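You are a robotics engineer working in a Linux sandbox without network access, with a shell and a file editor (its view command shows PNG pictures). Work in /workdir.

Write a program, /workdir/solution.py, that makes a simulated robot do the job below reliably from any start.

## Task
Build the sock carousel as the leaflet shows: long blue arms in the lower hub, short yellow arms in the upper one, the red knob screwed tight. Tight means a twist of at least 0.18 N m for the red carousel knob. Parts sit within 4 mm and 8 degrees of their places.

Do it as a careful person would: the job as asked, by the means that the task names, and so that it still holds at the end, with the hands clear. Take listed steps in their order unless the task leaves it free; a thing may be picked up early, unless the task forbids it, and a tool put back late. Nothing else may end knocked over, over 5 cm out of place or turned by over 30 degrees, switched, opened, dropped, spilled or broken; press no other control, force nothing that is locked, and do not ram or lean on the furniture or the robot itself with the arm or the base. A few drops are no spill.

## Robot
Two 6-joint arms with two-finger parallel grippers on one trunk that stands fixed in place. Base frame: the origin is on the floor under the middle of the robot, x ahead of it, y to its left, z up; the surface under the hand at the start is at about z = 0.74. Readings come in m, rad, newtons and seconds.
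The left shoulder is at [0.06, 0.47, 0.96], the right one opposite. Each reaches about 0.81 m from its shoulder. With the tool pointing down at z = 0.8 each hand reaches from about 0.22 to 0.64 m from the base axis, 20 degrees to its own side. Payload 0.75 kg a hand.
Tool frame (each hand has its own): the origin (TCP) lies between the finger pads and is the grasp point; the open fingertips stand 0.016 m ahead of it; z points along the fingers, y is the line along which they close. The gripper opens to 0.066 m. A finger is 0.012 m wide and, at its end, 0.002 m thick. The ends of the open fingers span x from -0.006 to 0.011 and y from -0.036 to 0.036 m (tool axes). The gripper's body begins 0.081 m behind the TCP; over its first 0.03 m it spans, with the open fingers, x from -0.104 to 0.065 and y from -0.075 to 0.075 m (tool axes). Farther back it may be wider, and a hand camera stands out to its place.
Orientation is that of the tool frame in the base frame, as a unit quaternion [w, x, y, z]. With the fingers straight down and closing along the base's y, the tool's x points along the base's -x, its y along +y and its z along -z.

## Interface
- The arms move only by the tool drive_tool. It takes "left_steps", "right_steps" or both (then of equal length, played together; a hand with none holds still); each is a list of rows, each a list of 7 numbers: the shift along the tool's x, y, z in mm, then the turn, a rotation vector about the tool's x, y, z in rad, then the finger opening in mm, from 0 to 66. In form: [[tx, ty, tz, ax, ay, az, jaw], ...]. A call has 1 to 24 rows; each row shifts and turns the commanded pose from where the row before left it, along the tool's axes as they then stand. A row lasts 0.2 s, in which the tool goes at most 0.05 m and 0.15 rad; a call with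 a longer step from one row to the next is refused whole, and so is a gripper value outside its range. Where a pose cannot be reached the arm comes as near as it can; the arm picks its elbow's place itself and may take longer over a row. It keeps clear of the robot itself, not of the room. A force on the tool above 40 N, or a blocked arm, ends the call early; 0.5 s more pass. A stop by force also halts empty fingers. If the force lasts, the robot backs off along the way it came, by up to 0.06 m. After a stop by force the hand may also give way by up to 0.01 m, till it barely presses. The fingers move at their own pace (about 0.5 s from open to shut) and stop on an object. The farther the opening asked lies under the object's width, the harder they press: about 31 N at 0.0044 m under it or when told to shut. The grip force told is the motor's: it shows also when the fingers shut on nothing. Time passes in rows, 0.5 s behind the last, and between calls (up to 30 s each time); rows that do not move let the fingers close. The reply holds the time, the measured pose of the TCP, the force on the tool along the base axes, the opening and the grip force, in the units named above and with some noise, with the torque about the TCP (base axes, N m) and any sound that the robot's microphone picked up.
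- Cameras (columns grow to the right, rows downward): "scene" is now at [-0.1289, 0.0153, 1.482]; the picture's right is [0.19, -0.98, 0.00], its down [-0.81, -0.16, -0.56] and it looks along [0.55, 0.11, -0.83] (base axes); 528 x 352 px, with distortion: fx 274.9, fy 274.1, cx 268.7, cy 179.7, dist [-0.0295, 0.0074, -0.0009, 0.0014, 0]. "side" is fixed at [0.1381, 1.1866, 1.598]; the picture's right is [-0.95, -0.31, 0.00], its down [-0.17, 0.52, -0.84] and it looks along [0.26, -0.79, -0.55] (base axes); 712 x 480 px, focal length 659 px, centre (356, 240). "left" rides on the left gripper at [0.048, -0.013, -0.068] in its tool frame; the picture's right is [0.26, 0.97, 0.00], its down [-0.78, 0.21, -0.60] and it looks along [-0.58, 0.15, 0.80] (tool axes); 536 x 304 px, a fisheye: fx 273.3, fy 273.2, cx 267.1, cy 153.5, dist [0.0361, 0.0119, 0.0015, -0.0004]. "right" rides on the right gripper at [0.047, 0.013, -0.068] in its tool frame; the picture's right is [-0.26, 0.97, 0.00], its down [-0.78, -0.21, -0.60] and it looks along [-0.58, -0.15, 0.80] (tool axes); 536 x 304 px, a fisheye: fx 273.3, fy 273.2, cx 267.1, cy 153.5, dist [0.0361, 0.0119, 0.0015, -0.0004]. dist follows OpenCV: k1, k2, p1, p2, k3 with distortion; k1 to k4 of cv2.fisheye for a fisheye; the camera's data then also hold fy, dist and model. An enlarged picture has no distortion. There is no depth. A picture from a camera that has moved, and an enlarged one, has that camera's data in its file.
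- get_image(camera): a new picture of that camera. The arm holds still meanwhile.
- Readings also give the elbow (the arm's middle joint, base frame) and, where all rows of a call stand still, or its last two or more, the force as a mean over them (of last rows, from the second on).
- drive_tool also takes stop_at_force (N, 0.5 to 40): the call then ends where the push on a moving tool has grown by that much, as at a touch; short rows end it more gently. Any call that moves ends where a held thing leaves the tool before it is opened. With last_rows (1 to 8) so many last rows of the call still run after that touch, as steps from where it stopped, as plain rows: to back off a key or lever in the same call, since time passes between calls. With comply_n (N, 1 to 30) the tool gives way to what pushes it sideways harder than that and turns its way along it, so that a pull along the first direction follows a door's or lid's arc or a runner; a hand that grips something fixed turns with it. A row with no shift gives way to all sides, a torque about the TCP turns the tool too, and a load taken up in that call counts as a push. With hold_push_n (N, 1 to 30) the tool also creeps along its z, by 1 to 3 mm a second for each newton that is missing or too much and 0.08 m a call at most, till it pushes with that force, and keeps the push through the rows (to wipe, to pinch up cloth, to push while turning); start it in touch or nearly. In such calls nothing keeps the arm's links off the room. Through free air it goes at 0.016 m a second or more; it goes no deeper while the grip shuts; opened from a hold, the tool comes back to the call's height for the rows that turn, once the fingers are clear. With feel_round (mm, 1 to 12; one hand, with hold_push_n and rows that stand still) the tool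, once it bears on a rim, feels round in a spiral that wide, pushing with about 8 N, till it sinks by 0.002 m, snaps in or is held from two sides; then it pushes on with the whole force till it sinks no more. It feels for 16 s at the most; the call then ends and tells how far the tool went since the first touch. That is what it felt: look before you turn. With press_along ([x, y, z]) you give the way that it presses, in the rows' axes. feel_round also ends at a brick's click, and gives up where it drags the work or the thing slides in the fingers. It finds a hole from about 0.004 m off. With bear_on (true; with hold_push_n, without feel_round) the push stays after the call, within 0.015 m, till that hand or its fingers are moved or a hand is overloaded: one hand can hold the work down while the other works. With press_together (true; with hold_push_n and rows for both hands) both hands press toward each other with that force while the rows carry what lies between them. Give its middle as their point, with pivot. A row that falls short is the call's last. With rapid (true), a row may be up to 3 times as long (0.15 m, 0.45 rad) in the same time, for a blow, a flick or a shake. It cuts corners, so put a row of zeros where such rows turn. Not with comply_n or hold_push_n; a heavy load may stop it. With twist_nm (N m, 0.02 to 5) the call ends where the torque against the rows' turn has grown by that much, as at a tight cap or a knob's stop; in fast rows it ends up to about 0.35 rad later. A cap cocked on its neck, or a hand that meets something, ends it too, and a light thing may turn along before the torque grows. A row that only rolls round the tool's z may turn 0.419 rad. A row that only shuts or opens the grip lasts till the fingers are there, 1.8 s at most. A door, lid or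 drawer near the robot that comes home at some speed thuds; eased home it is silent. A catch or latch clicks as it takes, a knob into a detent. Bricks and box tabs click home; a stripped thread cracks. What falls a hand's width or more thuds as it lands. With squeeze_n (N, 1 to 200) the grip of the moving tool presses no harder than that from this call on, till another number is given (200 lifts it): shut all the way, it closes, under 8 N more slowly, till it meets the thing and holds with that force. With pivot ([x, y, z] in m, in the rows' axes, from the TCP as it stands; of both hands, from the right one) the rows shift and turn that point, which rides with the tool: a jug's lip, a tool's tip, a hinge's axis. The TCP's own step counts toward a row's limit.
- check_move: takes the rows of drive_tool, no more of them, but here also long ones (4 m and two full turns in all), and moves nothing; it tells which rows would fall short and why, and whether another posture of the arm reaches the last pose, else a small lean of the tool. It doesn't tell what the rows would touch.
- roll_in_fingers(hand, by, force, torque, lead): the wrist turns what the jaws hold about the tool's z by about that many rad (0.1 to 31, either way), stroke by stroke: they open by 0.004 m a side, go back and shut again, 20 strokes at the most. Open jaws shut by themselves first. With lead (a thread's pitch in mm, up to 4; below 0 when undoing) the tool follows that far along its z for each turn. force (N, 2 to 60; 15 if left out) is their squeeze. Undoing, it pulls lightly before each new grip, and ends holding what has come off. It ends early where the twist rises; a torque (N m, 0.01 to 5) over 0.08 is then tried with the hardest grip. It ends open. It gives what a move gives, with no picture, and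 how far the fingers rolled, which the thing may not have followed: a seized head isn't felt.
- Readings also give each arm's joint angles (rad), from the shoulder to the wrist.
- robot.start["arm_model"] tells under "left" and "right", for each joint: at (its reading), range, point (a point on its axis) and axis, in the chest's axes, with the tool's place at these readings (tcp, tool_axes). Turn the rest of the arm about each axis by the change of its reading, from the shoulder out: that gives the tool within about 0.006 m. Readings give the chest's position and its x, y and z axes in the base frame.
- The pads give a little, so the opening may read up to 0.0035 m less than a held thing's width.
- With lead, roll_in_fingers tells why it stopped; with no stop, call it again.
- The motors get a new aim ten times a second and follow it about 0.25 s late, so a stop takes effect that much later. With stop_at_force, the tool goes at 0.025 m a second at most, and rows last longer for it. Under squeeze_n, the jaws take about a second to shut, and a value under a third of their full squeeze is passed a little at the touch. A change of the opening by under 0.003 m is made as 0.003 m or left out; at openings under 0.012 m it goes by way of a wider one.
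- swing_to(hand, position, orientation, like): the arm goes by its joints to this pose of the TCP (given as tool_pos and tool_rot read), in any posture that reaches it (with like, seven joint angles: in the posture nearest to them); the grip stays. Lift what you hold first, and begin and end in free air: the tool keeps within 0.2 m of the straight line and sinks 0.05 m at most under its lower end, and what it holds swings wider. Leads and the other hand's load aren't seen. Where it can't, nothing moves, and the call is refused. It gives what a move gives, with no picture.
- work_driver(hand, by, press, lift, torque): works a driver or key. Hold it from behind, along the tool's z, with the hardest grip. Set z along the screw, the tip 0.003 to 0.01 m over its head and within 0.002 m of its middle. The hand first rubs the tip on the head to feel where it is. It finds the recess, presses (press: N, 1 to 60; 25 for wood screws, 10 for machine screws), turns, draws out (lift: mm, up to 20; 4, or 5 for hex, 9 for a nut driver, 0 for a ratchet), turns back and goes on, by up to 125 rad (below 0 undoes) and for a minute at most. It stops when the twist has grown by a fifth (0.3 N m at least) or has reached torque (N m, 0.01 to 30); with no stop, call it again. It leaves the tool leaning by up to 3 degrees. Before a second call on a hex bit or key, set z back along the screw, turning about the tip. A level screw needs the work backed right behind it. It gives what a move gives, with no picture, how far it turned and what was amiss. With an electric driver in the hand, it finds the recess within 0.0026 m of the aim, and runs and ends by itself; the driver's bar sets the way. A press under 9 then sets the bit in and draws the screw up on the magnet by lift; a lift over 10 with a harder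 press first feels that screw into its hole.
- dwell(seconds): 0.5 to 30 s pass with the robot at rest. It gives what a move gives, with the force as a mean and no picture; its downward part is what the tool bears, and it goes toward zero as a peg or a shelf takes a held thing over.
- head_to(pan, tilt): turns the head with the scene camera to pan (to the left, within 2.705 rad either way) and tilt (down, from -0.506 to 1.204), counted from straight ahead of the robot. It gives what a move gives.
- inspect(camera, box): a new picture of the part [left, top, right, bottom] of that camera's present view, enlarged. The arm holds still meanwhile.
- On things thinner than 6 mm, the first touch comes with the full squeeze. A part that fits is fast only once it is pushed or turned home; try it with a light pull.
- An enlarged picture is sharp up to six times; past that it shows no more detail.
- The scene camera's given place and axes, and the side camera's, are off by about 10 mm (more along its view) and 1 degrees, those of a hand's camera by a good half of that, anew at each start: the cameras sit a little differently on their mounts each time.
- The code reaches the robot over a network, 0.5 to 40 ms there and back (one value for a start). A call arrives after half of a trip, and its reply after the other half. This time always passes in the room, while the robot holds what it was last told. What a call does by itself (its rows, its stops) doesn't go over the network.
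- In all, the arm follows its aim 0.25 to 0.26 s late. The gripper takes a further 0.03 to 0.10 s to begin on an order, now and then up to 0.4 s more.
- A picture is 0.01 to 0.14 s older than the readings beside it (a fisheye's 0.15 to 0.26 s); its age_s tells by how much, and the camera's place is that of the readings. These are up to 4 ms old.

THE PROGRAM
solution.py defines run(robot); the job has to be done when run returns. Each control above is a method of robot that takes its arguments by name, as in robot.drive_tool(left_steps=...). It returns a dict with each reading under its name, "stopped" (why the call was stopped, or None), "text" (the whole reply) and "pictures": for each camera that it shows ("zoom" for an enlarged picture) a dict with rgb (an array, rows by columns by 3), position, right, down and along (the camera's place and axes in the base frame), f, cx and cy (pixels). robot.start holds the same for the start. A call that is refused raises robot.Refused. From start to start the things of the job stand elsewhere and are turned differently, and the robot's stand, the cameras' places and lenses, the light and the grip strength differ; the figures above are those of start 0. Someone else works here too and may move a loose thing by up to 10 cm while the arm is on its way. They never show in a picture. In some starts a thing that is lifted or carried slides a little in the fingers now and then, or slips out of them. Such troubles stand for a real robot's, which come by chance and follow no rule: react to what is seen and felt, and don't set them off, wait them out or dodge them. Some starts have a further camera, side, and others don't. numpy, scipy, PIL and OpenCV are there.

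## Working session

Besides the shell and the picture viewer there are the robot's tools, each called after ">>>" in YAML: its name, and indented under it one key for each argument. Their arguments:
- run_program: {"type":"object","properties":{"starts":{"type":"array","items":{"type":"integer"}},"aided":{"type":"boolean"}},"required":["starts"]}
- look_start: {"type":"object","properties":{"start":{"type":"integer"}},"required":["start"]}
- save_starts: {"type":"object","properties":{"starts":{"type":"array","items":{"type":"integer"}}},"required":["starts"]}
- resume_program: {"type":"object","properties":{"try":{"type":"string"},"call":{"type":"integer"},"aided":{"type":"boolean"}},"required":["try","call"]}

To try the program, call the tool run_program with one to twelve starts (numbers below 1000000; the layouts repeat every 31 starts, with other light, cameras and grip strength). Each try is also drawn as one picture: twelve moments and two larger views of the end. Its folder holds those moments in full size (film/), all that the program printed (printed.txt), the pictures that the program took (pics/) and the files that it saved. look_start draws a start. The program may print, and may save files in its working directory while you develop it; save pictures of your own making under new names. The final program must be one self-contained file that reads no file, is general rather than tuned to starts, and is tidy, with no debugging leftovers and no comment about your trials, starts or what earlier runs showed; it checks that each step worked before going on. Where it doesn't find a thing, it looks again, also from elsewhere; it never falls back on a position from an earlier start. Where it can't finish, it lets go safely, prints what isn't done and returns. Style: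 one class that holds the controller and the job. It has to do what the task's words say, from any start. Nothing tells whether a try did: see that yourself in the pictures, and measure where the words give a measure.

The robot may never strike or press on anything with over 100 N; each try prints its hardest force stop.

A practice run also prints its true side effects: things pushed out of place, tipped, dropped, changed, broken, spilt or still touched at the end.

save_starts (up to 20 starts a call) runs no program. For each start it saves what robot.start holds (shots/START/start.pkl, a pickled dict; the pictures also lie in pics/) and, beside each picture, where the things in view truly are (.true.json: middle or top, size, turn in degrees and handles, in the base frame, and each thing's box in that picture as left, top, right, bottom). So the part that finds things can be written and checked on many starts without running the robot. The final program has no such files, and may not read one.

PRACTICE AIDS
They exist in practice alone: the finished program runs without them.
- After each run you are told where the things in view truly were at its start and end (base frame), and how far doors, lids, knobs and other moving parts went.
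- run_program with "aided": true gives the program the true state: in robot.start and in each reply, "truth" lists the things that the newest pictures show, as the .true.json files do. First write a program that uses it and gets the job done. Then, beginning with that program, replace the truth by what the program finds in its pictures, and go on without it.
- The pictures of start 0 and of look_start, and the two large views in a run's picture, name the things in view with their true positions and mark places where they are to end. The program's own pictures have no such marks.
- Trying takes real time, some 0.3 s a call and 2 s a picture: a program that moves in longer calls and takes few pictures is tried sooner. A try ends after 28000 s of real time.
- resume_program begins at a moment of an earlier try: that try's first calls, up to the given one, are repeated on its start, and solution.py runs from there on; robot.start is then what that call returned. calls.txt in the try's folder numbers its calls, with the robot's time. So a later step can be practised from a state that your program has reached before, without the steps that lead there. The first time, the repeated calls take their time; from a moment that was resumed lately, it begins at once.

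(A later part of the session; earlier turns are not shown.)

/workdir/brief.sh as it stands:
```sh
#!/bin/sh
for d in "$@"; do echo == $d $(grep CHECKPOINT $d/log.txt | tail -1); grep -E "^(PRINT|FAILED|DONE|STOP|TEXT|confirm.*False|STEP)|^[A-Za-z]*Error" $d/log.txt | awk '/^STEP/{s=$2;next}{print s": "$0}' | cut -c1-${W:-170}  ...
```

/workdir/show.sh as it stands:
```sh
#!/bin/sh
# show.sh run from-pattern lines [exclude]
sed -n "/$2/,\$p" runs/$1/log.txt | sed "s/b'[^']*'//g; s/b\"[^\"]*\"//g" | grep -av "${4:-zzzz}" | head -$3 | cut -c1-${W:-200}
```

```bash
cd /workdir; cat src/80_arms.py; cat exp.py
```

```text
    # ------------------------------------------------------------------------ the arms

    def ways_in(self, hand, grip, hub, headings):
        """For each heading at which an arm with this grip can be put into a hub: the cost and the postures."""
        core = np.vstack([carry(part.pose, part.shape.points) for part in self.stack()])
        ways, room = [], None
        for bearing in headings:
            tool = slot_pose(placed(rz(bearing), hub.pose[:3, 3]), 0) @ inv(grip)
            q, low = self.fine(hand, at(z=TENON + 25) @ tool), self.fine(hand, tool)
            if q is not None and low is not None and np.abs(q - low).max() < 25:
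                room = room or room_round(hand_bodies(18), carry(inv(tool), core), 12)
                if room < (1.5 if hand.held else 5):
                    return []
                cramped = inverse(hand, at(z=TENON + 70) @ tool) is None
                ways.append(Record(cost=strain(q) + strain(low) / 2 + 90 / room + 40 * cramped, heading=bearing, q=q, low=low))
        return ways

    def way_in(self, hand, grip, hub, turning):
        """The best way to a free slot, if need be after turning the hub."""
        slots = {k: heading(slot_pose(hub.pose, k)[:3, 0]) for k in range(5) if k not in hub.arms}
        others = [bearing for bearing in range(0, 360, 20) if min(abs(wrap(bearing - slot)) for slot in slots.values()) > 6]
        ways = self.ways_in(hand, grip, hub, [*slots.values(), *(others if turning and hub.arms else ())])
        for way in ways:
            way.slot = min(slots, key=lambda k: abs(wrap(way.heading - slots[k])))
            way.turn = wrap(way.heading - slots[way.slot])
            way.turn *= abs(way.turn) > 3
            way.cost += (25 + abs(way.turn) / 15) * bool(way.turn)
        return min(ways, key=lambda way: way.cost, default=Record(cost=np.inf, turn=0))

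    def stroke(self, hand, hub, turn):
        """The best path for a fingertip that turns a hub by one of its arms, or None."""
        axis, best = hub.pose[:3, 3], None
        home, way = heading(axis - hand.shoulder), np.sign(turn)
        other = self.other(hand)
        cloud = self.obstacles(hand, hub.arms.values(), other.q if other.held else self.park_posture(other))
        own = np.vstack([carry(arm.pose, arm.shape.points) for arm in hub.arms.values()])
        for arm, lean, roll in itertools.product(hub.arms.values(), (0, 20, 35, 50), (0, 180)):
            radius, first = arm.shape.end - 5, heading(arm.pose[:3, 0])
            tool = rz(home) @ ry(180 - lean) @ rz(roll) @ at(-2.5, 0, -16)
            facing = np.radians(first + turn - home)
            girth = 3.7 + 6.5 * abs(np.sin(facing)) + 3 * abs(np.cos(facing))
            bearings = np.linspace(first - 20 * way, first + turn - np.degrees(girth / radius) * way, int(abs(turn) / 5) + 6)
            poses = [at(*carry(at(*axis) @ rz(bearing), (radius, 0, 23))) @ tool for bearing in bearings]
            path = [self.fine(hand, pose) for pose in (at(z=35) @ poses[0], *poses, at(z=35) @ poses[-1])]
            if all(q is not None for q in path) and np.abs(np.diff(path, axis=0)).max() < 25:
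                cost = np.mean([strain(q) for q in path]) + lean / 3 + roll / 60
                if ((best is None or cost < best.cost) and self.clearance(hand, path[1], own, 0, None, 8) > 5
                        and all(self.clearance(hand, q, cloud, 0, None, 15) > 10 for q in path)):
                    best = Record(cost=cost, hand=hand, path=path)
        return best

    def turn_hub(self, hub, turn):
        """Turns a hub by about so many degrees, or by a part of that if no more can be reached."""
        for turn in turn, turn / 2, turn - 360 * np.sign(turn), turn / 4:
            strokes = [self.stroke(hand, hub, turn) for hand in self.hands if not hand.held]
            if any(strokes):
                break
        else:
            raise RuntimeError("the hub cannot be turned")
        stroke = min(filter(None, strokes), key=lambda stroke: stroke.cost)
        hand = stroke.hand
        self.park(self.other(hand))
        self.set_jaw(hand, 0)
        self.travel(hand, stroke.path[0])
        self.glide(hand, forward(hand, stroke.path[1]))
        self.follow(hand, stroke.path[2:-1], False)
        self.follow(hand, stroke.path[-3:-2], False)
        self.glide(hand, at(z=35) @ hand.pose)
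        hub.pose = hub.pose @ rz(turn)
        self.restack(hub)
        self.find_turn(hand, hub)

    def find_turn(self, hand, hub):
        """Measures how a hub is turned, by its arms."""
        self.open(hand)
        arms, points = list(hub.arms.values()), carry(hub.pose, ring(hub.arms[min(hub.arms)].shape.end, 28, 8))
        shots = [self.look(hand, points, 270, heading(hand.shoulder - hub.pose[:3, 3]), 55, 20), self.overview(points, 20)]
        shots, first, best = [shot for shot in shots if shot], hub.pose, (-np.inf, hub.pose)
        for shot in shots:
            shot.doubt = (3, 0.2)
        for turn in range(-180, 180, 2):
            hub.pose = first @ rz(turn)
            self.restack(hub)
            score = sum(sum(slide(thing, [shot], grid(6, 3), 4) for thing in (hub, *arms)).max() for shot in shots)
            best = max(best, (score - abs(turn) / 1000, hub.pose), key=lambda option: option[0])
        hub.pose = best[1]
        self.restack(hub)
        fit([hub, *arms], [spread(2, (1, 1, 3))] * (len(arms) + 1), shots, (16, 12, 8, 5, 3, 2))
        turns = [heading((inv(slot_pose(hub.pose, k)) @ arm.pose)[:3, 0]) for k, arm in hub.arms.items()]
        hub.pose = placed(hub.pose @ rz(np.mean(turns)), first[:3, 3])
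        self.restack(hub)

    def buried(self, part):
        """Whether another loose part lies over a part."""
        own = carry(part.pose, part.shape.points)
        tree = cKDTree(own[:, :2])
        for other in self.things:
            if other is not part and not other.fitted:
                points = carry(other.pose, other.shape.points)
                apart, nearest = tree.query(points[:, :2])
                if (apart < 4).any() and np.mean((points[:, 2] - own[nearest, 2])[apart < 4]) > 0:
                    return True
        return False

    def urgency(self, part):
        """Sorts loose parts: those on top of others and near the rod come first, then the upright ones."""
        apart = norm((carry(part.pose, part.shape.middle) - self.site)[:2])
        return (1000 * self.buried(part) - 300 * (apart < 220) + 100 * (part.pose[2, 2] < 0.7) + min(apart, 400)
                + 20 * self.daring * self.random.random())

    def add_arm(self, name, count):
        """Puts one more arm into a hub, unless it has so many, and sees that all are down in their slots."""
        hub, costs = self.thing(name), {}

        def later(hand, grasp):
            key = hand.name, grasp.style, hub.pose.tobytes()
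            if key not in costs:
                upright = abs(grasp.across[1]) > 0.9 and grasp.grip[2, 2] < 0
                costs[key] = self.way_in(hand, grasp.grip, hub, True).cost + 0.3 * grasp.middle[0] if upright else np.inf
            return costs[key]

        def turn_for(plan):
            for _ in range(3):
                turn = self.way_in(plan.last, plan.final.grip, hub, True).turn
                if turn:
                    self.turn_hub(hub, turn)

        if len(hub.arms) < count:
            arms = [thing for thing in self.things if thing.name == hub.name.replace("hub", "arm") and not thing.fitted]
            arms.sort(key=self.urgency)
            self.insert(self.fetch(next(filter(self.plan_take, arms), arms[0]), later, turn_for), hub)
        for arm in hub.arms.values():
            for _ in range(2):
                if arm.proud > 2.6:
                    self.press_home(arm)
            if arm.proud > 3.5 + self.daring / 5:
                raise RuntimeError("a %s does not go down" % arm.name)

    def insert(self, hand, hub):
        """Puts the arm in a hand into a free slot."""
        arm = hand.held
        way = self.way_in(hand, hand.grip, hub, False)
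        for _ in range(2):
            if way.cost == np.inf:
                self.turn_hub(hub, self.way_in(hand, hand.grip, hub, True).turn or 36)
                way = self.way_in(hand, hand.grip, hub, False)
        if way.cost == np.inf:
            raise RuntimeError("no free slot is within reach")

        def start(above):
            self.sink(hand, task.tip, [above + 2, 4], False, carry(task.goal(), task.tip))
            depth = self.depth(hand, task)
            for enough in TENON - 2, 12:
                if 1 < depth < enough:
                    count = int((TENON + 2 - depth) / 5) + 1
                    self.sink(hand, task.tip, [(TENON + 2 - depth) / count] * count, enough < 15)
                    depth = self.depth(hand, task)
            return depth > 10

        home = heading(self.other(hand).shoulder - hub.pose[:3, 3])
        task = Record(
            hand=hand, way=way, work=hub, base=hub, tip=-TENON * UP, start=start, rise=25, leeway=14,
            side=np.sign(wrap(way.heading - home, 180)) or 1,
            goal=lambda: slot_pose(hub.pose, way.slot) @ at(0.6, 0, TENON), place=lambda: slot_pose(hub.pose, way.slot),
            points=lambda: np.vstack([carry(hub.pose, hub.shape.key[::4]),
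                                      carry(arm.pose, np.vstack([block((-6, 6), (-4, 4), (-20, -10, 10)), (70, 0, 5)]))]))
        self.enter(hand, task)
        self.relax(hand)
        self.leave_in_place(hand)

    def press_home(self, arm):
        """Presses an arm that stands proud into its slot, with the shut fingers' lowest edge over its tenon."""
        spot, options = carry(arm.pose, (5, 0, 9.5)), []
        for hand in self.hands:
            cloud = self.obstacles(hand, [arm], self.park_posture(self.other(hand)))
            for turn, lean, (roll, edge) in itertools.product(range(-75, 76, 25), (25, 40, 55), ((0, 9), (180, -4))):
                tool = at(*spot) @ rz(heading(-arm.pose[:3, 0]) + turn) @ ry(180 - lean) @ rz(roll) @ at(-edge, 0, -16)
                low, high = self.fine(hand, tool), self.fine(hand, at(z=30) @ tool)
                if low is not None and high is not None and all(self.clearance(hand, q, cloud, 0) > 2 for q in (low, high)):
                    cost = strain(low) + abs(turn) / 5 + lean / 4 + 15 * (hand is not arm.task.hand)
                    options.append((cost + self.daring * self.random.random(), hand, high, np.array([edge, 0, 16.0])))
        if not options:
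            raise RuntimeError("the %s cannot be pressed" % arm.name)
        _, hand, high, tip = min(options, key=lambda option: option[0])
        self.set_jaw(hand, 0)
        self.travel(hand, high)
        for height in 12, 6, 3:
            self.creep(hand, tip, spot + height * UP)
        self.creep(hand, tip, spot - (arm.proud + 4) * UP, 2)
        self.glide(hand, forward(hand, high))
        if not self.confirm(arm):
            arm.proud = 0

    def line_up(self):
        """Turns the yellow arms over the blue ones."""
        lower, upper = self.thing("blue hub"), self.thing("yellow hub")
        for _ in range(5):
            self.park(self.right)
            for hub in lower, upper:
                self.find_turn(self.left, hub)
            turn = wrap(heading(lower.pose[:3, 0]) - heading(upper.pose[:3, 0]), 72)
            if abs(turn) < 2.5:
                return
            self.turn_hub(upper, turn)
"dev: logging subclass"
from dev import *
import tru
from t10 import report
import builtins,resource
core.print=lambda *a: log('PRINT',*a,[f.name for f in traceback.extract_tb(sys.exc_info()[2]) if f.filename.endswith('core.py')][1:] if sys.exc_info()[0] else '')
core.ATTEMPTS=5
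D=[1,1,1,57.3,57.3,57.3]
class Dev(CarouselBuilder):
    n=0
    def snap(self,*a,**k):
        s=super().snap(*a,**k); Dev.n+=1; s.n=Dev.n; return s
    def overview(self,*a,**k):
        s=super().overview(*a,**k); Dev.n+=1; s.n=Dev.n; return s
    def save(self,things,shots,tag):
        for s in shots: cv2.imwrite(f'{s.n:03d}_{tag}.jpg'.replace(' ',''),draw(things,s))
    def locate(self,thing,shots,*a,**k):
        p=thing.pose; m=super().locate(thing,shots,*a,**k); shots=[shots]; log(' locate',shots[0].n,thing.shape.kind,'%.2f %d'%(m,thing.score),thing.pose[:3,3],gap(p,thing.pose)*D); self.save([thing],shots,thing.shape.kind); return m
    def swing(self,hand,q):
        try: super().swing(hand,q)
        except self.robot.Refused:
            o=self.other(hand); log(' refused',hand.name,hand.q.round(),'->',q.round(),forward(hand,q)[:3,3].round(),'room %.0f'%self.room(hand,q,self.arm_points(o)),'other',o.q.round()); raise
    def creep(self,hand,point,target,*a):
        e=target-carry(hand.pose,point); a0=forward(hand,hand.aim)[:3,3]; m=super().creep(hand,point,target,*a); log('  creep',e.round(1),'cmd',(forward(hand,hand.aim)[:3,3]-a0).round(1),'->',m.round(1),'F',self.reply[hand.name+'_contact_force']); return m
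    def sink(self,hand,tip,steps,*a,**k):
        z=hand.pose[2,3]; c=self.robot.n; r=super().sink(hand,tip,steps,*a,**k); log(' sink',r,'%.1f of %.1f'%(z-hand.pose[2,3],sum(steps)),'extra calls',self.robot.n-c-len(steps)); return r
    def glide(self,hand,goal,*a,**k):
        r=super().glide(hand,goal,*a,**k); log('  glide',hand.name,goal[:3,3].round(),'miss',(goal[:3,3]-hand.pose[:3,3]).round(1),np.degrees(gap(hand.pose,goal)[3:]).round(1),'q',hand.q.round(0),'F',self.reply[hand.name+'_contact_force'],'w %.1f'%hand.width); return r
    def set_jaw(self,hand,*a):
        p=hand.pose; super().set_jaw(hand,*a)
        if a[0]==0 or len(a)>1: log('  jaw',hand.name,a,'%.1f'%hand.width,self.reply[hand.name+'_grasp_force'],(hand.pose[:3,3]-p[:3,3]).round(1))
    def spy_fit(self,f,*a,**k):
        old=core.fit; seen=[]
        def g(things,d,shots,*b): r=old(things,d,shots,*b); seen.append((things,shots)); return r
        core.fit=g
        try: return f(*a,**k),seen[-1]
        finally: core.fit=old
    def observe(self,hand,task,shots,steady=False):
        p,w=hand.held.pose,task.work.pose; c=[s.pose for s in shots]
        pickle.dump(dict(shots=[pack(s)|dict(rgb=cv2.imencode('.jpg',s.rgb.astype(np.uint8),[1,96])[1],doubt=s.doubt,screens=[(a,k,t) for a,k,t in s.screens if len(k.corners)<17]) for s in shots],part=(hand.held.name,p),work=(task.work.name,w),arms=[(a.name,a.pose) for a in task.work.arms.values()],pivots=self.pivots(hand),steady=steady),open(f'obs_{shots[-1].n:03d}.pkl','wb'))
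        r,((part,work),_)=self.spy_fit(super().observe,hand,task,shots,steady); self.save([part,work],shots,'obs')
        log(' observe',[s.n for s in shots],r,'%.2f %.2f'%(part.match,work.match),np.array([s.match for s in shots]),'part',(gap(p,part.pose)*D).round(1),'work',(work.pose[:3,3]-w[:3,3]).round(1),np.degrees(gap(w,work.pose)[3:]).round(1),'cam',*[(s.pose-a)[:3,3].round(1) for s,a in zip(shots,c)],'sep %.0f'%angle(shots[0].pose[:3,3]-w[:3,3]-(238*UP if task.work is self.foot else 0),shots[-1].pose[:3,3]-w[:3,3]-(238*UP if task.work is self.foot else 0)),'tip',(carry(inv(task.goal()),carry(part.pose,task.tip))-task.tip).round(1)); return r
    def height_of(self,part,task,shot):
        c=shot.pose; r,(pair,_)=self.spy_fit(super().height_of,part,task,shot); self.save(pair,[shot],'conf'); log(' height',shot.n,part.name,r and round(r,1),np.array([t.match for t in pair]),'cam',(shot.pose-c)[:3,3].round(1)); return r
    def confirm(self,part):
        r=super().confirm(part); log('confirm',part.name,r); return r
    def refit(self,hand,thing,tilt):
        p=thing.pose; old=self.snap; keep=[]
        def sn(*a,**k): keep.append(old(*a,**k)); return keep[-1]
        self.snap=sn
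        try: super().refit(hand,thing,tilt)
        finally: del self.snap
        self.save([thing],keep,'grip'); log(' grip',keep[0].n,(gap(p,thing.pose)*D).round(1))
    def roll(self,hand,*a,**k):
        r=super().roll(hand,*a,**k); R=self.reply; n=hand.name; log(' roll',a,'q6 %.1f'%hand.q[5],hand.pose[:3,3].round(1),'F',R[n+'_contact_force'],'T',R[n+'_wrist_torque'],'w %.1f'%hand.width); return r
    def press_home(self,arm): p=arm.proud; super().press_home(arm); log('PRESS %.1f -> %.1f'%(p,arm.proud))
    def put_down(self,hand): t=hand.held; super().put_down(hand); log('PUT',t.name,t.pose[:3,3].round(),'tilt %.0f'%angle(t.pose[:3,2],UP))
    def choose_site(self): s=super().choose_site(); log('site',self.foot.pose[:3,3].round(),s.round(),[int(norm((s-h.shoulder)[:2])) for h in self.hands]); return s
    def plan_fetch(self,thing,later):
        t=time.process_time(); p=super().plan_fetch(thing,later); log('plan',thing.name,thing.pose[:3,3].round(),p and (p.hand.name,p.last.name,p.grasp.style[:4],p.final.style[:4],'room %.1f cost %.0f'%(p.room,p.cost),p.q.round()),'%.1fs'%(time.process_time()-t)); return p
    def enter(self,hand,task):
        log('enter',hand.name,hand.held.name,' '.join('%s=%s'%(k,np.round(v)) for k,v in vars(task.way).items())); return super().enter(hand,task)
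    def meeting(self,g,*a):
        t=time.process_time(); q=super().meeting(g,*a); log('meeting',q.round(),forward(g,q)[:3,3].round(),'%.1fs'%(time.process_time()-t)); return q
    def survey(self,hand):
        t=time.process_time(); shots=super().survey(hand); self.save(self.things+self.boards,shots,'survey'); pickle.dump([pack(s)|dict(screens=s.screens) for s in shots],open(f'survey_{hand.name}.pkl','wb')); log('survey',[s.size for s in shots],[int(s.f) for s in shots],'%.0fs'%(time.process_time()-t)); return shots
    def first_look(self):
        s=super().first_look(); pickle.dump(pack(s)|dict(screens=s.screens),open('scene.pkl','wb')); log('rough',self.front,report(self,start_no())); return s
    def calibrate_all(self,shot):
        e=self.eye; super().calibrate_all(shot); log('eye',gap(e,self.eye)*D,self.front); log('cal',[(h.offset,gap(h.nominal,h.mount)[:3]) for h in self.hands],np.array([s.miss for s in self.sightings]))
    def prepare(self):
        super().prepare(); log('fine',report(self,start_no(),False),np.array([x.match for x in self.boards]))
    def search(self,name,shots,region):
        t=super().search(name,shots,region)
        if region.sum()<2000 or self.lost:
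            self.save([t],shots,'exam'); log(' examine',shots[0].n,name,'%.2f'%t.match,t.pose[:3,3].round(1),'hd %.0f tilt %.0f'%(heading(t.pose[:3,0]),angle(t.pose[:3,2],UP)))
        return t
    def turn_hub(self,hub,turn):
        p=hub.pose; log('turn',turn); super().turn_hub(hub,turn); log(' turned %.1f'%heading((inv(p)@hub.pose)[:3,0]))
    def find_turn(self,hand,hub):
        old=core.fit; t=time.process_time()
        def f(things,d,shots,*a):
            r=old(things,d,shots,*a); self.save(things,shots,'turn'); log(' find_turn',shots[0].n,np.array([x.match for x in things]),np.array([heading(x.pose[:3,0])%72 for x in things]).round(1)); return r
        core.fit=f
        try: super().find_turn(hand,hub)
        finally: core.fit=old
    def checkpoint(self,tag):
        r=self.robot; rep=self.reply; tr=self.troubles; tasks=[(t,t.task) for t in self.things+self.lost]; self.robot=self.reply=self.troubles=None
        for t,_ in tasks: t.task=None
        pickle.dump((self,Dev.n),open(f'cp_{tag}.pkl','wb')); self.robot=r; self.reply=rep; self.troubles=tr
        for t,k in tasks: t.task=k
        log('CHECKPOINT',tag,'call',r.n,'t',rep['time'],'real %.0f cpu %.0f mem %d'%(time.time()-r.t0,time.process_time(),resource.getrusage(0).ru_maxrss//1024))
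def start_no(): return int(os.getcwd().split('start')[-1].split('_')[0])
def resume(robot,run,tag):
    b,Dev.n=pickle.load(open(f'/workdir/runs/{run}/cp_{tag}.pkl','rb')); r=Spy(robot); now=robot.start; r.start=pickle.load(open(f'/workdir/runs/{run}/start.pkl','rb')); pickle.dump(r.start,open('start.pkl','wb')); b.robot=r; b.troubles=(RuntimeError,r.Refused); b.note(now)
    for t in b.things+b.boards+b.lost: t.shape=SHAPES[t.name]
    return b
def go(robot,run=None,tag=None,last=99):
    try:
        if run: b=resume(robot,run,tag)
        else: b=Dev(Spy(robot)); pickle.dump(robot.start,open('start.pkl','wb'))
        for k,step in enumerate(b.steps()):
            if run and k<=tag: continue
            if k>last: break
            log('STEP',k,step[0]); b.persist(*step[1:]); b.checkpoint(k)
        if last==99: b.stand_clear()
        log('DONE')
        return b
    except Exception: log('FAILED',traceback.format_exc())
```

```bash
cd /workdir; cat src/60_finding.py src/55_calibrating.py
```

```text
    # ------------------------------------------------------------------------ finding

    def seat_on_floor(self, thing, eye):
        """Slides a thing along the line of sight till it rests on the table, a board or a rack."""
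        for _ in range(2):
            points = carry(thing.pose, thing.shape.points)
            drop = (points[:, 2] - self.floor(points)).min()
            if thing.shape.kind == "arm" and thing.pose[2, 2] > 0.9 and any(self.on_rack(thing, board) for board in self.boards):
                drop = thing.pose[2, 3] - TABLE - RAIL_TOP
            ray = points.mean(0) - eye
            thing.pose = at(*-ray * drop / ray[2]) @ thing.pose

    def on_rack(self, arm, board):
        x, y, _ = carry(inv(board.pose) @ arm.pose, [(0, 0, 0), (arm.shape.end, 0, 0)]).T
        return x.min() < 21 and x.max() > 63 and abs(y.mean()) < 100

    def search(self, name, shots, region):
        """The pose in which a thing that is not yet known fits the pictures best."""
        model, known = SHAPES[name], screens_of(self.things + self.boards)
        masks, found = [unexplained(shot, self.things) for shot in shots], []
        views = [Record(**{**vars(shot), "screens": shot.screens + known}) for shot in shots]
        shifts = np.vstack([grid(9, 3) + (0, 0, z) for z in ((-4, 0, 4) if len(shots) > 1 else (0,))])
        doubts = [spread((8, 8, 2), (0.2, 0.2, 3))] if model.kind in ("board", "foot") else [spread(5, 0.7), spread(5, 8)]
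        groups = [slice(None)] + [slice(k, k + 1) for k in range(len(shots)) if len(shots) > 1]
        for group, sign in itertools.product(groups, signs(model)):
            for blob in blobs(shots[group], masks[group], sign, region, sign.count):
                trials = [Record(name=name, shape=model, pose=blob @ pose, fitted=False, task=None, arms={}, proud=0)
                          for pose in sign.poses]
                for trial in trials:
                    if len(shots[group]) == 1 and model.kind != "board":
                        self.seat_on_floor(trial, shots[group][0].pose[:3, 3])
                    scores = slide(trial, views, shifts, 2.5)
                    trial.pose, trial.score = at(*shifts[scores.argmax()]) @ trial.pose, scores.max()
                for trial, doubt in itertools.product(sorted(trials, key=lambda trial: -trial.score)[:4], doubts):
                    found.append(Record(**vars(trial)))
                    found[-1].merit = merit(found[-1], doubt, views, masks) * sign.trust
                    if not self.on_table(carry(found[-1].pose, model.middle), 5):
                        found[-1].merit, found[-1].match = -np.inf, 0
                best = max(found, key=lambda trial: trial.merit)
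                if best.match > 0.7:
                    break
            if best.match > 0.7:
                break
        best = right_way_round(best, views)
        for shot in shots:
            shot.layers.clear()
        return best

    def area(self, side):
        """Where on the table the things of a side (1 is left, 0 the middle) may be."""
        x, y = PLAN[..., 0] - self.front[0], PLAN[..., 1] - self.front[1]
        return self.on_table(PLAN, 10) & (x < np.where(np.abs(y) < 290, 400, 440)) & (y * side > 0 if side else np.abs(y) < 200)

    def on_table(self, points, margin):
        x, y = points[..., 0], points[..., 1]
        return (x > self.front[0] + margin) & (y > self.sides[0] + 2 * margin) & (y < self.sides[1] - 2 * margin)

    def first_look(self):
        """Finds everything roughly with the scene camera."""
        self.things, self.boards, self.sightings = [], [], []
        self.note(self.robot.head_to(pan=self.daring * self.random.normal() / 200, tilt=0.87))
        self.rest()
        self.eye = camera_pose(self.robot.get_image(camera="scene")["pictures"]["scene"])
        shot = self.overview(TABLE_VIEW)
        self.boards = [self.search(hand.name + " board", [shot], self.area(hand.side)) for hand in self.hands]
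        self.find_table_edges(shot)
        self.foot = self.search("foot", [shot], self.area(0))
        self.things = [self.foot]
        for hand in self.hands:
            for name in PARTS[hand.name]:
                self.things.append(self.search(name, [shot], self.area(hand.side)))
        return shot

    def find_table_edges(self, shot):
        middle = np.mean([board.pose[:3, 3] for board in self.boards], 0)
        view = plan_view([shot], [unexplained(shot, [])], "white", TABLE)
        profile = np.median(view[:, np.abs(PLAN[0, :, 1] - middle[1]) < 420], 1)
        rises = np.flatnonzero((profile[3:] - profile[:-3] > 0.07) & (PLAN[3:, 0, 0] < middle[0] - 165))
        self.front = np.array([PLAN[rises[-1] + 1, 0, 0] if len(rises) else middle[0] - 190, middle[1], TABLE])
        profile = np.median(view[np.abs(PLAN[:, 0, 0] - self.front[0] - 210) < 190], 0)
        dark = PLAN[0, profile < -0.3, 1] - middle[1]
        self.sides = middle[1] + np.array([dark[dark < -540].max(initial=-620), dark[dark > 540].min(initial=620)])

    def calibrate_all(self, shot):
        """Calibrates both hands on the hubs and the foot, then the scene camera on the same things."""
        foot, marks = self.foot, [self.foot, self.thing("blue hub"), self.thing("yellow hub")]
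        rough, key = [mark.pose[:3, 3] for mark in marks], self.foot.shape.key
        foot.place = Record(pose=foot.pose, flat=True)
        for hand, hub in zip(self.hands, marks[1:]):
            self.calibrate_on(hand, hub)
            for points, span, rise in (key[key[:, 2] < 60], 230, 50), (key[key[:, 2] > 150], 150, 30):
                view = self.look(hand, carry(foot.pose, points), span, heading(hand.shoulder - foot.pose[:3, 3]), rise, 30)
                if view and self.locate(foot, view, 35, doubt=(8, 0.5)) > 0.5:
                    self.record(foot, view)
            self.calibrate()
            foot.pose = foot.place.pose
            self.park(hand)
        for mark in marks:
            mark.pose = mark.place.pose
        shot.pose, shot.doubt = at(*np.mean([mark.pose[:3, 3] for mark in marks] - np.array(rough), 0)) @ shot.pose, (15, 1.5)
        fit(marks, [spread(0.3, 0.1)] * 3, [shot], (20, 14, 10, 6, 4, 3, 2))
        if min(mark.match for mark in marks) < 0.5 - self.daring / 50:
            raise RuntimeError("the hands' cameras and the scene camera disagree")
        self.eye = shot.pose
        self.find_table_edges(shot)

    def thing(self, name):
        return next(thing for thing in self.things if thing.name == name)

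    def loose(self, hand):
        return [thing for thing in self.things if thing.name in PARTS[hand.name] and not thing.fitted]

    def survey(self, hand):
        """Finds the board and the loose parts of a hand's side in pictures from three places."""
        board, loose = self.boards[self.hands.index(hand)], self.loose(hand)
        points = np.vstack([carry(board.pose, board.shape.solids[0].corners)]
                           + [carry(thing.pose, thing.shape.key[:6]) for thing in loose if thing.match > 0.6])
        shots = [self.overview(points, 60)]
        shots += [self.look(hand, points, 300, bearing * hand.side, rise, 40, 170) for bearing, rise in ((180, 85), (90, 50))]
        self.interpret(hand, [shot for shot in shots if shot])
        return shots

    def interpret(self, hand, shots):
        board, loose = self.boards[self.hands.index(hand)], self.loose(hand)
        self.things = [thing for thing in self.things if thing not in loose]
        self.boards.remove(board)
        board = self.search(board.name, shots, self.area(hand.side))
        self.boards.insert(self.hands.index(hand), board)
        shots[0].doubt, flat = (5, 0.1), spread(5, (0.5, 0.5, 3))
        fit([board], [flat], shots, (10, 7, 5, 3, 2))
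        shots[0].doubt = (1, 0.05)
        for thing in loose:
            self.things.append(self.search(thing.name, shots, self.area(hand.side)))
        good = [thing for thing in self.loose(hand) if thing.match > 0.5]
        fit([board, *good], [flat] + [spread(3, 3)] * len(good), shots, (5, 3, 2, 2))

    def examine(self, thing):
        """Finds a loose part afresh in two close pictures; False if it is no longer there."""
        middle, points = carry(thing.pose, thing.shape.middle), carry(thing.pose, thing.shape.key)
        hand = self.nearest_first(thing)[0]
        home, span = heading(hand.shoulder - middle), 110 + 1.2 * thing.shape.radius
        side = home + wrap(heading(thing.pose[:3, 0]) + 90 - home, 180) if thing.shape.kind == "arm" else home
        screens = screens_of([other for other in self.things + self.boards if other is not thing])
        self.open(hand)
        shots = [self.look(hand, points, span, bearing + self.daring * self.random.normal(), rise, 25, screens=screens)
                 for bearing, rise in ((side, 42), (home, 88))]
        shots = [shot for shot in shots if shot]
        self.things.remove(thing)
        self.sag = 0
        found = self.search(thing.name, shots, norm(PLAN[..., :2] - middle[:2], axis=2) < 30) if shots else None
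        self.things.append(thing)
        thing.match = found.match if found else 0
        if thing.match > 0.55:
            thing.pose = found.pose
        return thing.match > 0.55

    def views_of_table(self):
        """Sets of pictures that together show the whole table, with the region that each is good for."""
        yield [self.overview(TABLE_VIEW)], self.area(1) | self.area(0) | self.area(-1)
        for hand, y in (self.left, 330), (self.right, -330), (self.left, 110), (self.right, -110):
            middle = self.front + (170, y, 0)
            points = block((-150, 150), (-130, 130), (0,)) + middle
            shots = [self.look(hand, points, 300, bearing * hand.side, rise, 40, 170) for bearing, rise in ((180, 85), (90, 50))]
            self.park(hand)
            if any(shots):
                yield list(filter(None, shots)), (np.abs(PLAN - middle)[..., :2] < 190).all(-1) & self.on_table(PLAN, 10)

    def found_on_table(self, thing):
        """Looks all over the table for a lost part."""
        for hand in self.hands:
            self.park(hand)
        for shots, region in self.views_of_table():
            found = self.search(thing.name, shots, region)
            if found.match > 0.5:
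                thing.pose = found.pose
                self.things.append(thing)
                there = self.examine(thing)
                self.things.remove(thing)
                if there:
                    return True
        return False

    def find_again(self, thing):
        """Looks for a lost part in the place it was being fitted to, then all over the table, then there again."""
        if not (thing.task and self.confirm(thing)):
            if self.found_on_table(thing):
                thing.task = None
            elif not (thing.task and self.confirm(thing)):
                raise RuntimeError("the %s is nowhere to be seen" % thing.name)
        self.lost.remove(thing)
        self.things.append(thing)
        if thing.fitted:
            self.restack(self.foot)

    # ------------------------------------------------------------------------ calibrating

    def camera(self, hand, read):
        return forward(hand, read + hand.offset) @ hand.mount

    def record(self, thing, shot):
        """Keeps where one picture shows a thing, as seen from the camera."""
        seen = Record(shape=thing.shape, pose=thing.pose)
        still = Record(**{**vars(shot), "doubt": (0.01, 0.001)})
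        covariance = fit([seen], [spread(10, 10)], [still], (3, 2))
        if seen.match > 0.6:
            covariance += spread(0.2, 0.1, inv(shot.pose) @ seen.pose)
            self.sightings.append(Record(hand=shot.hand, read=shot.read, relative=inv(still.pose) @ seen.pose,
                                         weight=inv(np.linalg.cholesky(covariance)), place=thing.place))

    def calibrate(self):
        """Finds the joint offsets and camera mounts with which all sightings of each thing agree."""
        places = list({id(sighting.place): sighting.place for sighting in self.sightings}.values())
        first = {id(body): 12 * k for k, body in enumerate(self.hands)}
        first.update({id(place): 24 + 6 * k for k, place in enumerate(places)})
        doubts = [np.diag([0.6, 0.6, 0.6, 2, 2, 2]) ** 2, spread(7, 0.6)] * 2 + [spread(100, 30)] * len(places)
        stiffness = 1 / np.diag(block_diag(*doubts))
        for tolerance in 1e5, 1e3, 100, 30, 30:
            normal, pull = np.diag(stiffness), np.zeros(len(stiffness))
            pull[:24] = stiffness[:24] * np.concatenate([np.r_[-hand.offset, gap(hand.mount, hand.nominal)]
                                                         for hand in self.hands])
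            for place in places:
                if place.flat:
                    index = first[id(place)] + np.array([2, 3, 4])
                    weights = np.array([2, 0.002, 0.002]) ** -2.0
                    normal[index, index] += weights
                    pull[index] += weights * (TABLE - place.pose[2, 3], -place.pose[2, 1], place.pose[2, 0])
            for sighting in self.sightings:
                hand, relative = sighting.hand, sighting.relative
                miss = sighting.weight @ gap(self.camera(hand, sighting.read) @ relative, sighting.place.pose)
                slopes = sighting.weight @ np.c_[adjoint(hand.mount @ relative) @ jacobian(hand, sighting.read + hand.offset),
                                                 adjoint(relative), -np.eye(6)]
                index = np.r_[first[id(hand)] + np.arange(12), first[id(sighting.place)] + np.arange(6)]
                sighting.miss, trust = norm(miss), 1 / (1 + miss @ miss / tolerance)
                normal[np.ix_(index, index)] += trust * slopes.T @ slopes
                pull[index] += trust * slopes.T @ miss
            steps = np.linalg.solve(normal, pull).reshape(-1, 6)
            for hand, offset, mount in zip(self.hands, steps[0:4:2], steps[1:4:2]):
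                hand.offset, hand.mount = hand.offset + offset, nudge(hand.mount, mount)
                self.update(hand)
            for place, step in zip(places, steps[4:]):
                place.pose = nudge(place.pose, step)

    def calibrate_on(self, hand, hub):
        """Looks at a hub from all round, and calibrates the hand after each look."""
        home = heading(hand.shoulder - hub.pose[:3, 3])
        hub.place, turns, misses = Record(pose=hub.pose, flat=False), range(0, 72, 9), 0
        for turn, rise, roll in (0, 70, 0), (0, 80, -110), (50, 45, 0), (0, 35, 0), (-50, 45, 0), (0, 80, 110):
            shot = self.look(hand, carry(hub.pose, hub.shape.key), 130, home + turn, rise, 15 + 3 * len(turns), roll=roll)
            seen = Record(shape=hub.shape, pose=hub.pose, place=hub.place)
            if shot and self.locate(seen, shot, 40, turns) > 0.7:
                if len(turns) > 1:
                    hub.place.pose, turns = seen.pose, (0,)
                self.record(seen, shot)
                self.calibrate()
                hub.pose = hub.place.pose
            elif shot:
                misses += 1
                if misses > 1:
                    raise RuntimeError("the %s is no longer in its place" % hub.name)
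```

```bash
cd /workdir; N=30 W=200 ./brief.sh runs/028_start7[0134]
```

```text
== runs/028_start70 CHECKPOINT 13 call 1120 t 1413.1 real 3303 cpu 259 mem 315
12: PRINT Setback: the yellow arm was missed. ['add_arm', 'fetch', 'hand_over', 'take']
12: PRINT Setback: a straight move is out of reach. ['add_arm', 'insert', 'enter', 'align', 'glide']
14: PRINT Setback: the yellow arm is no longer in its place. ['add_arm', 'fetch', 'hand_over', 'take', 'glance']
14: PRINT Setback: the yellow arm slipped out of the fingers. ['add_arm', 'fetch', 'pick_up', 'glide', 'follow', 'drive', 'check', 'miss']
14: STOP swing_to stopped (right hand): the held thing left the tool; the commanded pose is now the measured one
14: TEXT 1195 swing_to stopped (right hand): the held thing left the tool; the commanded pose is now the measured one
14: PRINT Setback: stopped (right hand): the held thing left the tool; the commanded pose is now the measured one. ['recover', 'empty_hands', 'swing', 'check']
14: PRINT Setback: the yellow arm was missed. ['add_arm', 'fetch', 'pick_up', 'take']
14: PRINT Setback: the yellow arm was missed. ['add_arm', 'fetch', 'pick_up', 'take']
14: FAILED Traceback (most recent call last):
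14: RuntimeError: too many setbacks
== runs/028_start71 CHECKPOINT 20 call 1727 t 2191.3 real 5212 cpu 372 mem 391
1: PRINT Setback: the knob was missed. ['set_foot', 'make_room', 'move_aside', 'pick_up', 'take']
1: PRINT Setback: the knob was missed. ['recover', 'set_foot', 'make_room', 'move_aside', 'pick_up', 'take']
11: PRINT Setback: the yellow arm cannot be handed over. ['add_arm', 'fetch', 'hand_over', 'meeting']
12: PRINT Setback: the yellow arm is no longer in its place. ['add_arm', 'fetch', 'hand_over', 'take', 'glance']
17: PRINT Setback: the knob was missed. ['set_knob', 'onto_rod', 'fetch', 'pick_up', 'take']
17: PRINT Setback: the knob was missed. ['set_knob', 'onto_rod', 'fetch', 'pick_up', 'take']
17: PRINT Setback: the knob was missed. ['set_knob', 'onto_rod', 'fetch', 'pick_up', 'take']
19: STOP drive_tool stopped in row 11 (left hand): the torque grew by the amount asked; the commanded pose is now the measured one
19: TEXT 1698 drive_tool stopped in row 11 (left hand): the torque grew by the amount asked; the commanded pose is now the measured one
20: DONE
== runs/028_start73 CHECKPOINT 7 call 607 t 795.0 real 1832 cpu 169 mem 272
8: PRINT Setback: the blue arm does not go in. ['add_arm', 'insert', 'enter']
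8: PRINT Setback: no place to put the blue arm down. ['recover', 'empty_hands', 'put_down']
8: PRINT Setback: no place to put the blue arm down. ['recover', 'empty_hands', 'put_down']
8: PRINT Setback: no place to put the blue arm down. ['recover', 'empty_hands', 'put_down']
8: PRINT Setback: no place to put the blue arm down. ['recover', 'empty_hands', 'put_down']
8: FAILED Traceback (most recent call last):
8: RuntimeError: too many setbacks
== runs/028_start74 CHECKPOINT 20 call 1576 t 2045.7 real 4748 cpu 338 mem 284
4: PRINT Setback: the blue arm is no longer in its place. ['add_arm', 'fetch', 'hand_over', 'take', 'glance']
5: TEXT 481 drive_tool the left wrist leant on something, up to 6 N
5: TEXT 482 drive_tool the left wrist leant on something, up to 16 N
5: TEXT 483 drive_tool the left wrist leant on something, up to 20 N
5: TEXT 484 drive_tool the left wrist leant on something, up to 37 N | hardest press of base, trunk or arm so far: 37 N
5: STOP drive_tool stopped in row 4 (left hand): the arm was blocked (hand on something outside); the commanded pose is now the measured one
5: TEXT 485 drive_tool the left wrist leant on something, up to 47 N | hardest press of base, trunk or arm so far: 47 N | stops so far: 1 | stopped in row 4 (left hand): the arm was blocked (hand on s
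5: PRINT Setback: stopped in row 4 (left hand): the arm was blocked (hand on something outside); the commanded pose is now the measured one. ['add_arm', 'insert', 'enter', 'align', 'creep', 'shift', '
5: TEXT 486 swing_to hardest press of base, trunk or arm so far: 47 N | stops so far: 1
5: TEXT 487 swing_to hardest press of base, trunk or arm so far: 47 N | stops so far: 1
5: TEXT 488 drive_tool hardest press of base, trunk or arm so far: 47 N | stops so far: 1
5: TEXT 489 swing_to hardest press of base, trunk or arm so far: 47 N | stops so far: 1
5: TEXT 490 swing_to hardest press of base, trunk or arm so far: 47 N | stops so far: 1
5: TEXT 491 drive_tool hardest press of base, trunk or arm so far: 47 N | stops so far: 1
5: TEXT 492 drive_tool hardest press of base, trunk or arm so far: 47 N | stops so far: 1
5: TEXT 493 drive_tool hardest press of base, trunk or arm so far: 47 N | stops so far: 1
5: TEXT 494 drive_tool hardest press of base, trunk or arm so far: 47 N | stops so far: 1
5: TEXT 495 drive_tool hardest press of base, trunk or arm so far: 47 N | stops so far: 1
5: TEXT 496 drive_tool hardest press of base, trunk or arm so far: 47 N | stops so far: 1
5: TEXT 497 drive_tool hardest press of base, trunk or arm so far: 47 N | stops so far: 1
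5: TEXT 498 drive_tool hardest press of base, trunk or arm so far: 47 N | stops so far: 1
5: TEXT 499 drive_tool hardest press of base, trunk or arm so far: 47 N | stops so far: 1
5: TEXT 500 drive_tool hardest press of base, trunk or arm so far: 47 N | stops so far: 1
5: TEXT 501 swing_to hardest press of base, trunk or arm so far: 47 N | stops so far: 1
5: TEXT 502 drive_tool hardest press of base, trunk or arm so far: 47 N | stops so far: 1
5: TEXT 503 swing_to hardest press of base, trunk or arm so far: 47 N | stops so far: 1
5: TEXT 504 swing_to hardest press of base, trunk or arm so far: 47 N | stops so far: 1
5: TEXT 505 dwell hardest press of base, trunk or arm so far: 47 N | stops so far: 1
5: TEXT 508 swing_to hardest press of base, trunk or arm so far: 47 N | stops so far: 1
5: TEXT 509 dwell hardest press of base, trunk or arm so far: 47 N | stops so far: 1
```

```bash
cd /workdir; W=230 ./show.sh 028_start74 "STEP 5" 75 "hardest press of base, trunk or arm so far: 47 N | stops so far: 1$"
```

```text
STEP 5 arm 2 of the blue hub
 examine 66 blue arm 0.90 [558.2 331.3 772.5] hd -0 tilt 5
plan blue arm [558. 331. 773.] ('left', 'left', (100, 4.7, -30, 0), (100, 4.7, -30, 0), 'room 8.0 cost 51', array([-14.,  59.,  64.,   5.,  27., -19.])) 0.5s
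 locate 68 arm 0.56 45 [557.54 331.14 772.54] [-0.67 -0.17 -0.02  0.   -0.    0.04]
  glide left [657. 332. 804.] miss [-0.2 -0.5 -1.3] [ 0.1 -0.1  0. ] q [-14.  56.  65.   5.  29. -18.] F [2.8, 0.0, 3.6] w 28.1
  creep [-0.1 -0.5 -6.3] cmd [-0.3 -1.2 -6.4] -> [ 0.3  0.6 -0.3] F [1.4, 0.0, 3.4]
  creep [ 0.3  0.6 -9.3] cmd [ 0.9  3.3 -9.3] -> [ 0.9 -0.6  2.3] F [-0.9, 0.4, 3.3]
  creep [ 0.9 -0.6  1.3] cmd [ 3.7 -4.1  5.9] -> [-1.7 -0.1 -1. ] F [-11.5, 3.6, 1.6]
  creep [-1.7 -0.1 -8. ] cmd [ -5.2   0.6 -12.6] -> [-0.6 -0.4 -1.2] F [2.6, -1.6, 2.8]
  jaw left (0, 200) 6.8 33.3 [-0.2 -0.3 -0.8]
  glide left [657. 332. 828.] miss [-0.4  0.8 -1.1] [-0.1 -0.4  0. ] q [-14.  54.  63.   4.  33. -18.] F [-1.4, -0.6, -4.8] w 6.8
enter left blue arm cost=19.0 heading=-12.0 q=[-42.  52.  49.  18.  53. -37.] low=[-42.  55.  53.  20.  47. -40.] slot=0 turn=0.0
 observe [69] True 0.99 0.97 [0.98] part [ 1.8  0.  -0.5  0.   0.1 -0. ] work [-1.7 -0.6 -0.2] [-0.5 -0.7 -0.4] cam [-6.3 -6.8  0.5] sep 0 tip [ 5.4 -0.7 28.6]
  glide left [552.  90. 912.] miss [-0.1  1.7 -2.3] [-0.2 -0.  -0.3] q [-42.  50.  54.  19.  48. -39.] F [12.2, -10.4, -1.1] w 6.8
  creep [ -0.2   1.  -11.3] cmd [  1.    3.6 -17. ] -> [-0.4 -0.8  1.2] F [8.0, -7.5, 0.2]
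 observe [70, 71] True 0.96 0.95 [0.98 0.91] part [ 0.4 -0.  -0.8  0.   0.1  0. ] work [ 1.   1.3 -0.7] [0.1 0.2 0.1] cam [-5.3 -5.8  0. ] [-3.9 -7.5 -0.8] sep 53 tip [ 0.1 -0.1  9.6]
  creep [ 0.2 -0.1 -3.6] cmd [-0.3  0.3 -7.2] -> [ 0.1 -0.5 -0.1] F [7.2, -7.2, 0.4]
  creep [ 0.1 -0.5 -2.1] cmd [-1.9 -1.9 -4.9] -> [-0.2  0.2 -0. ] F [6.0, -5.5, 1.7]
  creep [-0.1  0.1 -6. ] cmd [ -0.8   0.7 -11. ] -> [ 0.6 -0.1  1. ] F [6.7, -5.6, 2.4]
  creep [ 0.3 -0.1 -4. ] cmd [ 1.   2.1 -8.5] -> [-0.9 -0.5  0.6] F [7.5, -6.9, 4.3]
 sink True 10.0 of 10.0 extra calls 0
 observe [72] True 1.00 0.83 [0.93] part [ 0.5  0.   5.2  0.   3.  -0. ] work [-0. -0.  0.] [ 0.2  1.4 -0.3] cam [-3.3 -7.1 -0.5] sep 0 tip [-1.1  1.3 -2.3]
  creep [ 0.  0. -4.] cmd [-0.5  0.4 -7.4] -> [-0.5  0.1 -1.8] F [5.3, -4.7, 5.0]
  creep [-0.2  0.  -4. ] cmd [-1.8 -1.7 -4. ] -> [-0.8  0.  -2.4] F [3.7, -2.0, 5.3]
 sink False 2.8 of 20.0 extra calls -3
 observe [73] True 0.99 0.72 [0.88] part [ 0.1 -0.   3.8  0.   2.2  0. ] work [-0. -0. -0.] [ 0.2  0.5 -0.7] cam [-3.4 -7.2 -1. ] sep 0 tip [-1.1  1.9 -2.5]
  creep [ 0.   0.  -4.9] cmd [ 0.1  0.1 -4.9] -> [-0.5  0.5 -2.2] F [4.1, -2.6, 5.3]
  creep [-0.2  0.3 -4.9] cmd [ 1.4  2.1 -4.9] -> [-0.8 -0.4  0. ] F [4.6, -4.1, 4.9]
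  creep [-0.4 -0.2 -4.9] cmd [-2.1 -2.2 -4.9] -> [-0.6 -0.3  0.3] F [5.0, -2.0, 4.7]
  creep [-0.3 -0.2 -4.9] cmd [-0.3 -0.2 -4.9] -> [-0.3  0.2  0.1] F [5.6, -2.1, 4.5]
 sink True 17.6 of 19.8 extra calls 0
 observe [74] True 0.97 0.78 [0.89] part [ 1.5  0.  17.6 -0.   9.8 -0. ] work [-0.  0. -0.] [ 0.1  0.1 -1.1] cam [-3.  -6.8 -1.3] sep 0 tip [-2.   3.5 -3.2]
  glide left [554.  95. 895.] miss [ 0.2  0.7 -1. ] [-0.3 -0.2 -0. ] q [-42.  49.  61.  23.  40. -44.] F [-0.7, -0.2, -4.7] w 6.8
 observe [75] True 0.84 0.98 [0.91] part [-0.5 -0.  -0.5 -0.  -0.2  0. ] work [-0.8  0.3 -0.8] [ 0.1 -0.2  6.6] cam [-4.3 -8.4 -1.7] sep 0 tip [-0.9  0.3 29.6]
  glide left [552. 101. 906.] miss [-0.3  1.  -1.8] [-0.4 -0.1  0. ] q [-45.  46.  68.  45.  35. -67.] F [9.2, -9.7, -2.3] w 6.8
  creep [ -0.3   0.7 -10.9] cmd [ -0.1   4.3 -24.9] -> [ 0.3 -0.3 -0.6] F [2.8, -3.2, 1.0]
 observe [76, 77] True 0.77 0.96 [0.89 0.88] part [ 0.6 -0.  -0.7 -0.  -0.2  0. ] work [ 1.2 -0.4 -0.5] [-0.4 -0.2 -0.1] cam [-3.5 -7.9 -1.3] [-3.2 -6.1 -1.5] sep 57 tip [-1.1  1.2 10.5]
TEXT 481 drive_tool the left wrist leant on something, up to 6 N
  creep [ 0.9 -1.5 -4.5] cmd [ -2.1  -2.3 -14. ] -> [-2.1  1.1 -4.6] F [2.8, -3.7, 4.1]
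TEXT 482 drive_tool the left wrist leant on something, up to 16 N
  creep [-2.1  1.1 -6.6] cmd [-2.1  1.1 -6.6] -> [-3.5  3.1 -7.1] F [9.2, -8.8, 5.5]
TEXT 483 drive_tool the left wrist leant on something, up to 20 N
  creep [-3.5  3.1 -8.1] cmd [-3.3  2.9 -6.3] -> [ -2.4   2.3 -10. ] F [8.4, -8.7, 7.1]
TEXT 484 drive_tool the left wrist leant on something, up to 37 N | hardest press of base, trunk or arm so far: 37 N
  creep [ -2.4   2.3 -10.8] cmd [ -3.6   3.4 -20.5] -> [ -4.7   6.  -12.9] F [11.4, -11.0, 11.4]
STOP drive_tool stopped in row 4 (left hand): the arm was blocked (hand on something outside); the commanded pose is now the measured one
TEXT 485 drive_tool the left wrist leant on something, up to 47 N | hardest press of base, trunk or arm so far: 47 N | stops so far: 1 | stopped in row 4 (left hand): the arm was blocked (hand on something outside); the commanded 
PRINT Setback: stopped in row 4 (left hand): the arm was blocked (hand on something outside); the commanded pose is now the measured one. ['add_arm', 'insert', 'enter', 'align', 'creep', 'shift', 'check']
  glide left [551.  98. 925.] miss [ 0.6 -0.2 -1.7] [ 0.  -0.2 -0.2] q [-45.  43.  75.  64.  27. -88.] F [-0.7, 0.4, -4.9] w 6.8
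  glide left [444. 364. 794.] miss [ 1.  -0.8  0.5] [ 0.2 -0.2  0.2] q [  5.  44. 101. -57.  57. 137.] F [-6.6, 0.3, 3.7] w 6.8
  creep [ 0.  0. -5.] cmd [-0.1 -1.1 -5. ] -> [-0.4  0.3  0.2] F [-6.4, 0.5, 3.7]
  creep [-0.2  0.1 -4. ] cmd [ 0.   1.5 -4. ] -> [-0.8  0.   0.8] F [-7.1, -0.4, 3.6]
  creep [-0.4  0.  -3. ] cmd [-7.4 -0.6 -5.7] -> [ 1.9 -0.1  0.5] F [3.1, 0.6, 0.9]
  creep [ 1. -0. -3.] cmd [ 6.3 -1.4 -0.2] -> [-1.7 -0.5 -1.9] F [-7.7, -0.2, 2.7]
  creep [-0.9 -0.3 -3. ] cmd [ 0.2 -0.2 -3. ] -> [-1.3  0.6 -1.8] F [-8.8, -0.9, 7.4]
  creep [-0.7  0.3 -3. ] cmd [-7.2  1.7 -5.8] -> [-2.2  1.  -2.4] F [5.6, 1.8, 13.0]
 sink False 16.0 of 25.0 extra calls -1
  glide left [445. 389. 828.] miss [ 1.2 -0.   0.8] [-0.4 -0.1  0.1] q [  9.  39. 100. -52.  62. 132.] F [-0.9, -0.7, -5.9] w 17.6
PUT blue arm [444. 459. 767.] tilt 0
 locate 78 foot 0.62 41 [438.91 114.46 740.02] [-2.09 -1.62  0.02  0.16  0.03  0.  ]
 find_turn 79 [0.88 0.76] [62.5 62.2]
 examine 81 blue arm 0.93 [445.  461.7 768.8] hd -90 tilt 2
plan blue arm [445. 462. 769.] ('left', 'left', (30, 4.7, 30, 0), (30, 4.7, 30, 0), 'room 8.0 cost 31', array([-20.,  45.,  93.,  32.,  60.,  49.])) 0.9s
 locate 83 arm 0.96 122 [444.55 461.98 768.77] [-0.23 -0.46 -0.02  0.   -0.    0.04]
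  glide left [445. 425. 804.] miss [-0.2 -0.3  0.9] [ 0.1 -0.1 -0.3] q [-20.  42.  93.  31.  62.  51.] F [-3.2, 1.7, 2.0] w 28.1
  creep [-0.2 -0.3 -4.1] cmd [-4.3  0.2 -5.8] -> [0.6 0.6 0.8] F [2.0, -0.7, 2.5]
  creep [ 0.6  0.6 -8.2] cmd [ 0.8  2.6 -8.2] -> [ 0.2 -2.  -0.3] F [1.6, -1.0, 3.4]
  creep [ 0.2 -2.  -1.3] cmd [ 4.6 -6.1  1.9] -> [-0.9  1.2 -0.5] F [-8.0, 2.7, 1.6]
  creep [-0.9  1.2 -7.5] cmd [ -5.3   5.3 -10.7] -> [ 0.9 -0.7  0.1] F [2.0, -1.5, 3.1]
  jaw left (0, 200) 6.8 32.7 [-0.2  0.7  0.1]
  glide left [444. 426. 827.] miss [ 0.3 -0.4 -0.4] [0.  0.  0.1] q [-20.  38.  94.  31.  64.  53.] F [-1.4, 0.7, -5.2] w 6.8
enter left blue arm cost=20.0 heading=-154.0 q=[-60.  42.  68.  32.  71.  83.] low=[-60.  46.  71.  33.  65.  79.] slot=3 turn=0.0
 observe [84] True 0.86 0.89 [0.87] part [ 0.  -0.  -0.8 -0.  -1.4  0. ] work [-2.9  2.2  2.4] [-0.8 -1.5  0.3] cam [-6.8 -4.2  0.3] sep 0 tip [-3.9  4.2 19.1]
  glide left [386.  97. 909.] miss [0.2 0.2 0. ] [-0.3 -0.1  0.1] q [-61.  39.  74.  35.  66.  76.] F [6.3, -10.4, -1.8] w 6.8
  creep [ 0.3 -0.  -9. ] cmd [  1.4   3.1 -17.6] -> [ 0.1 -1.4  0.2] F [3.7, -7.0, 0.9]
```

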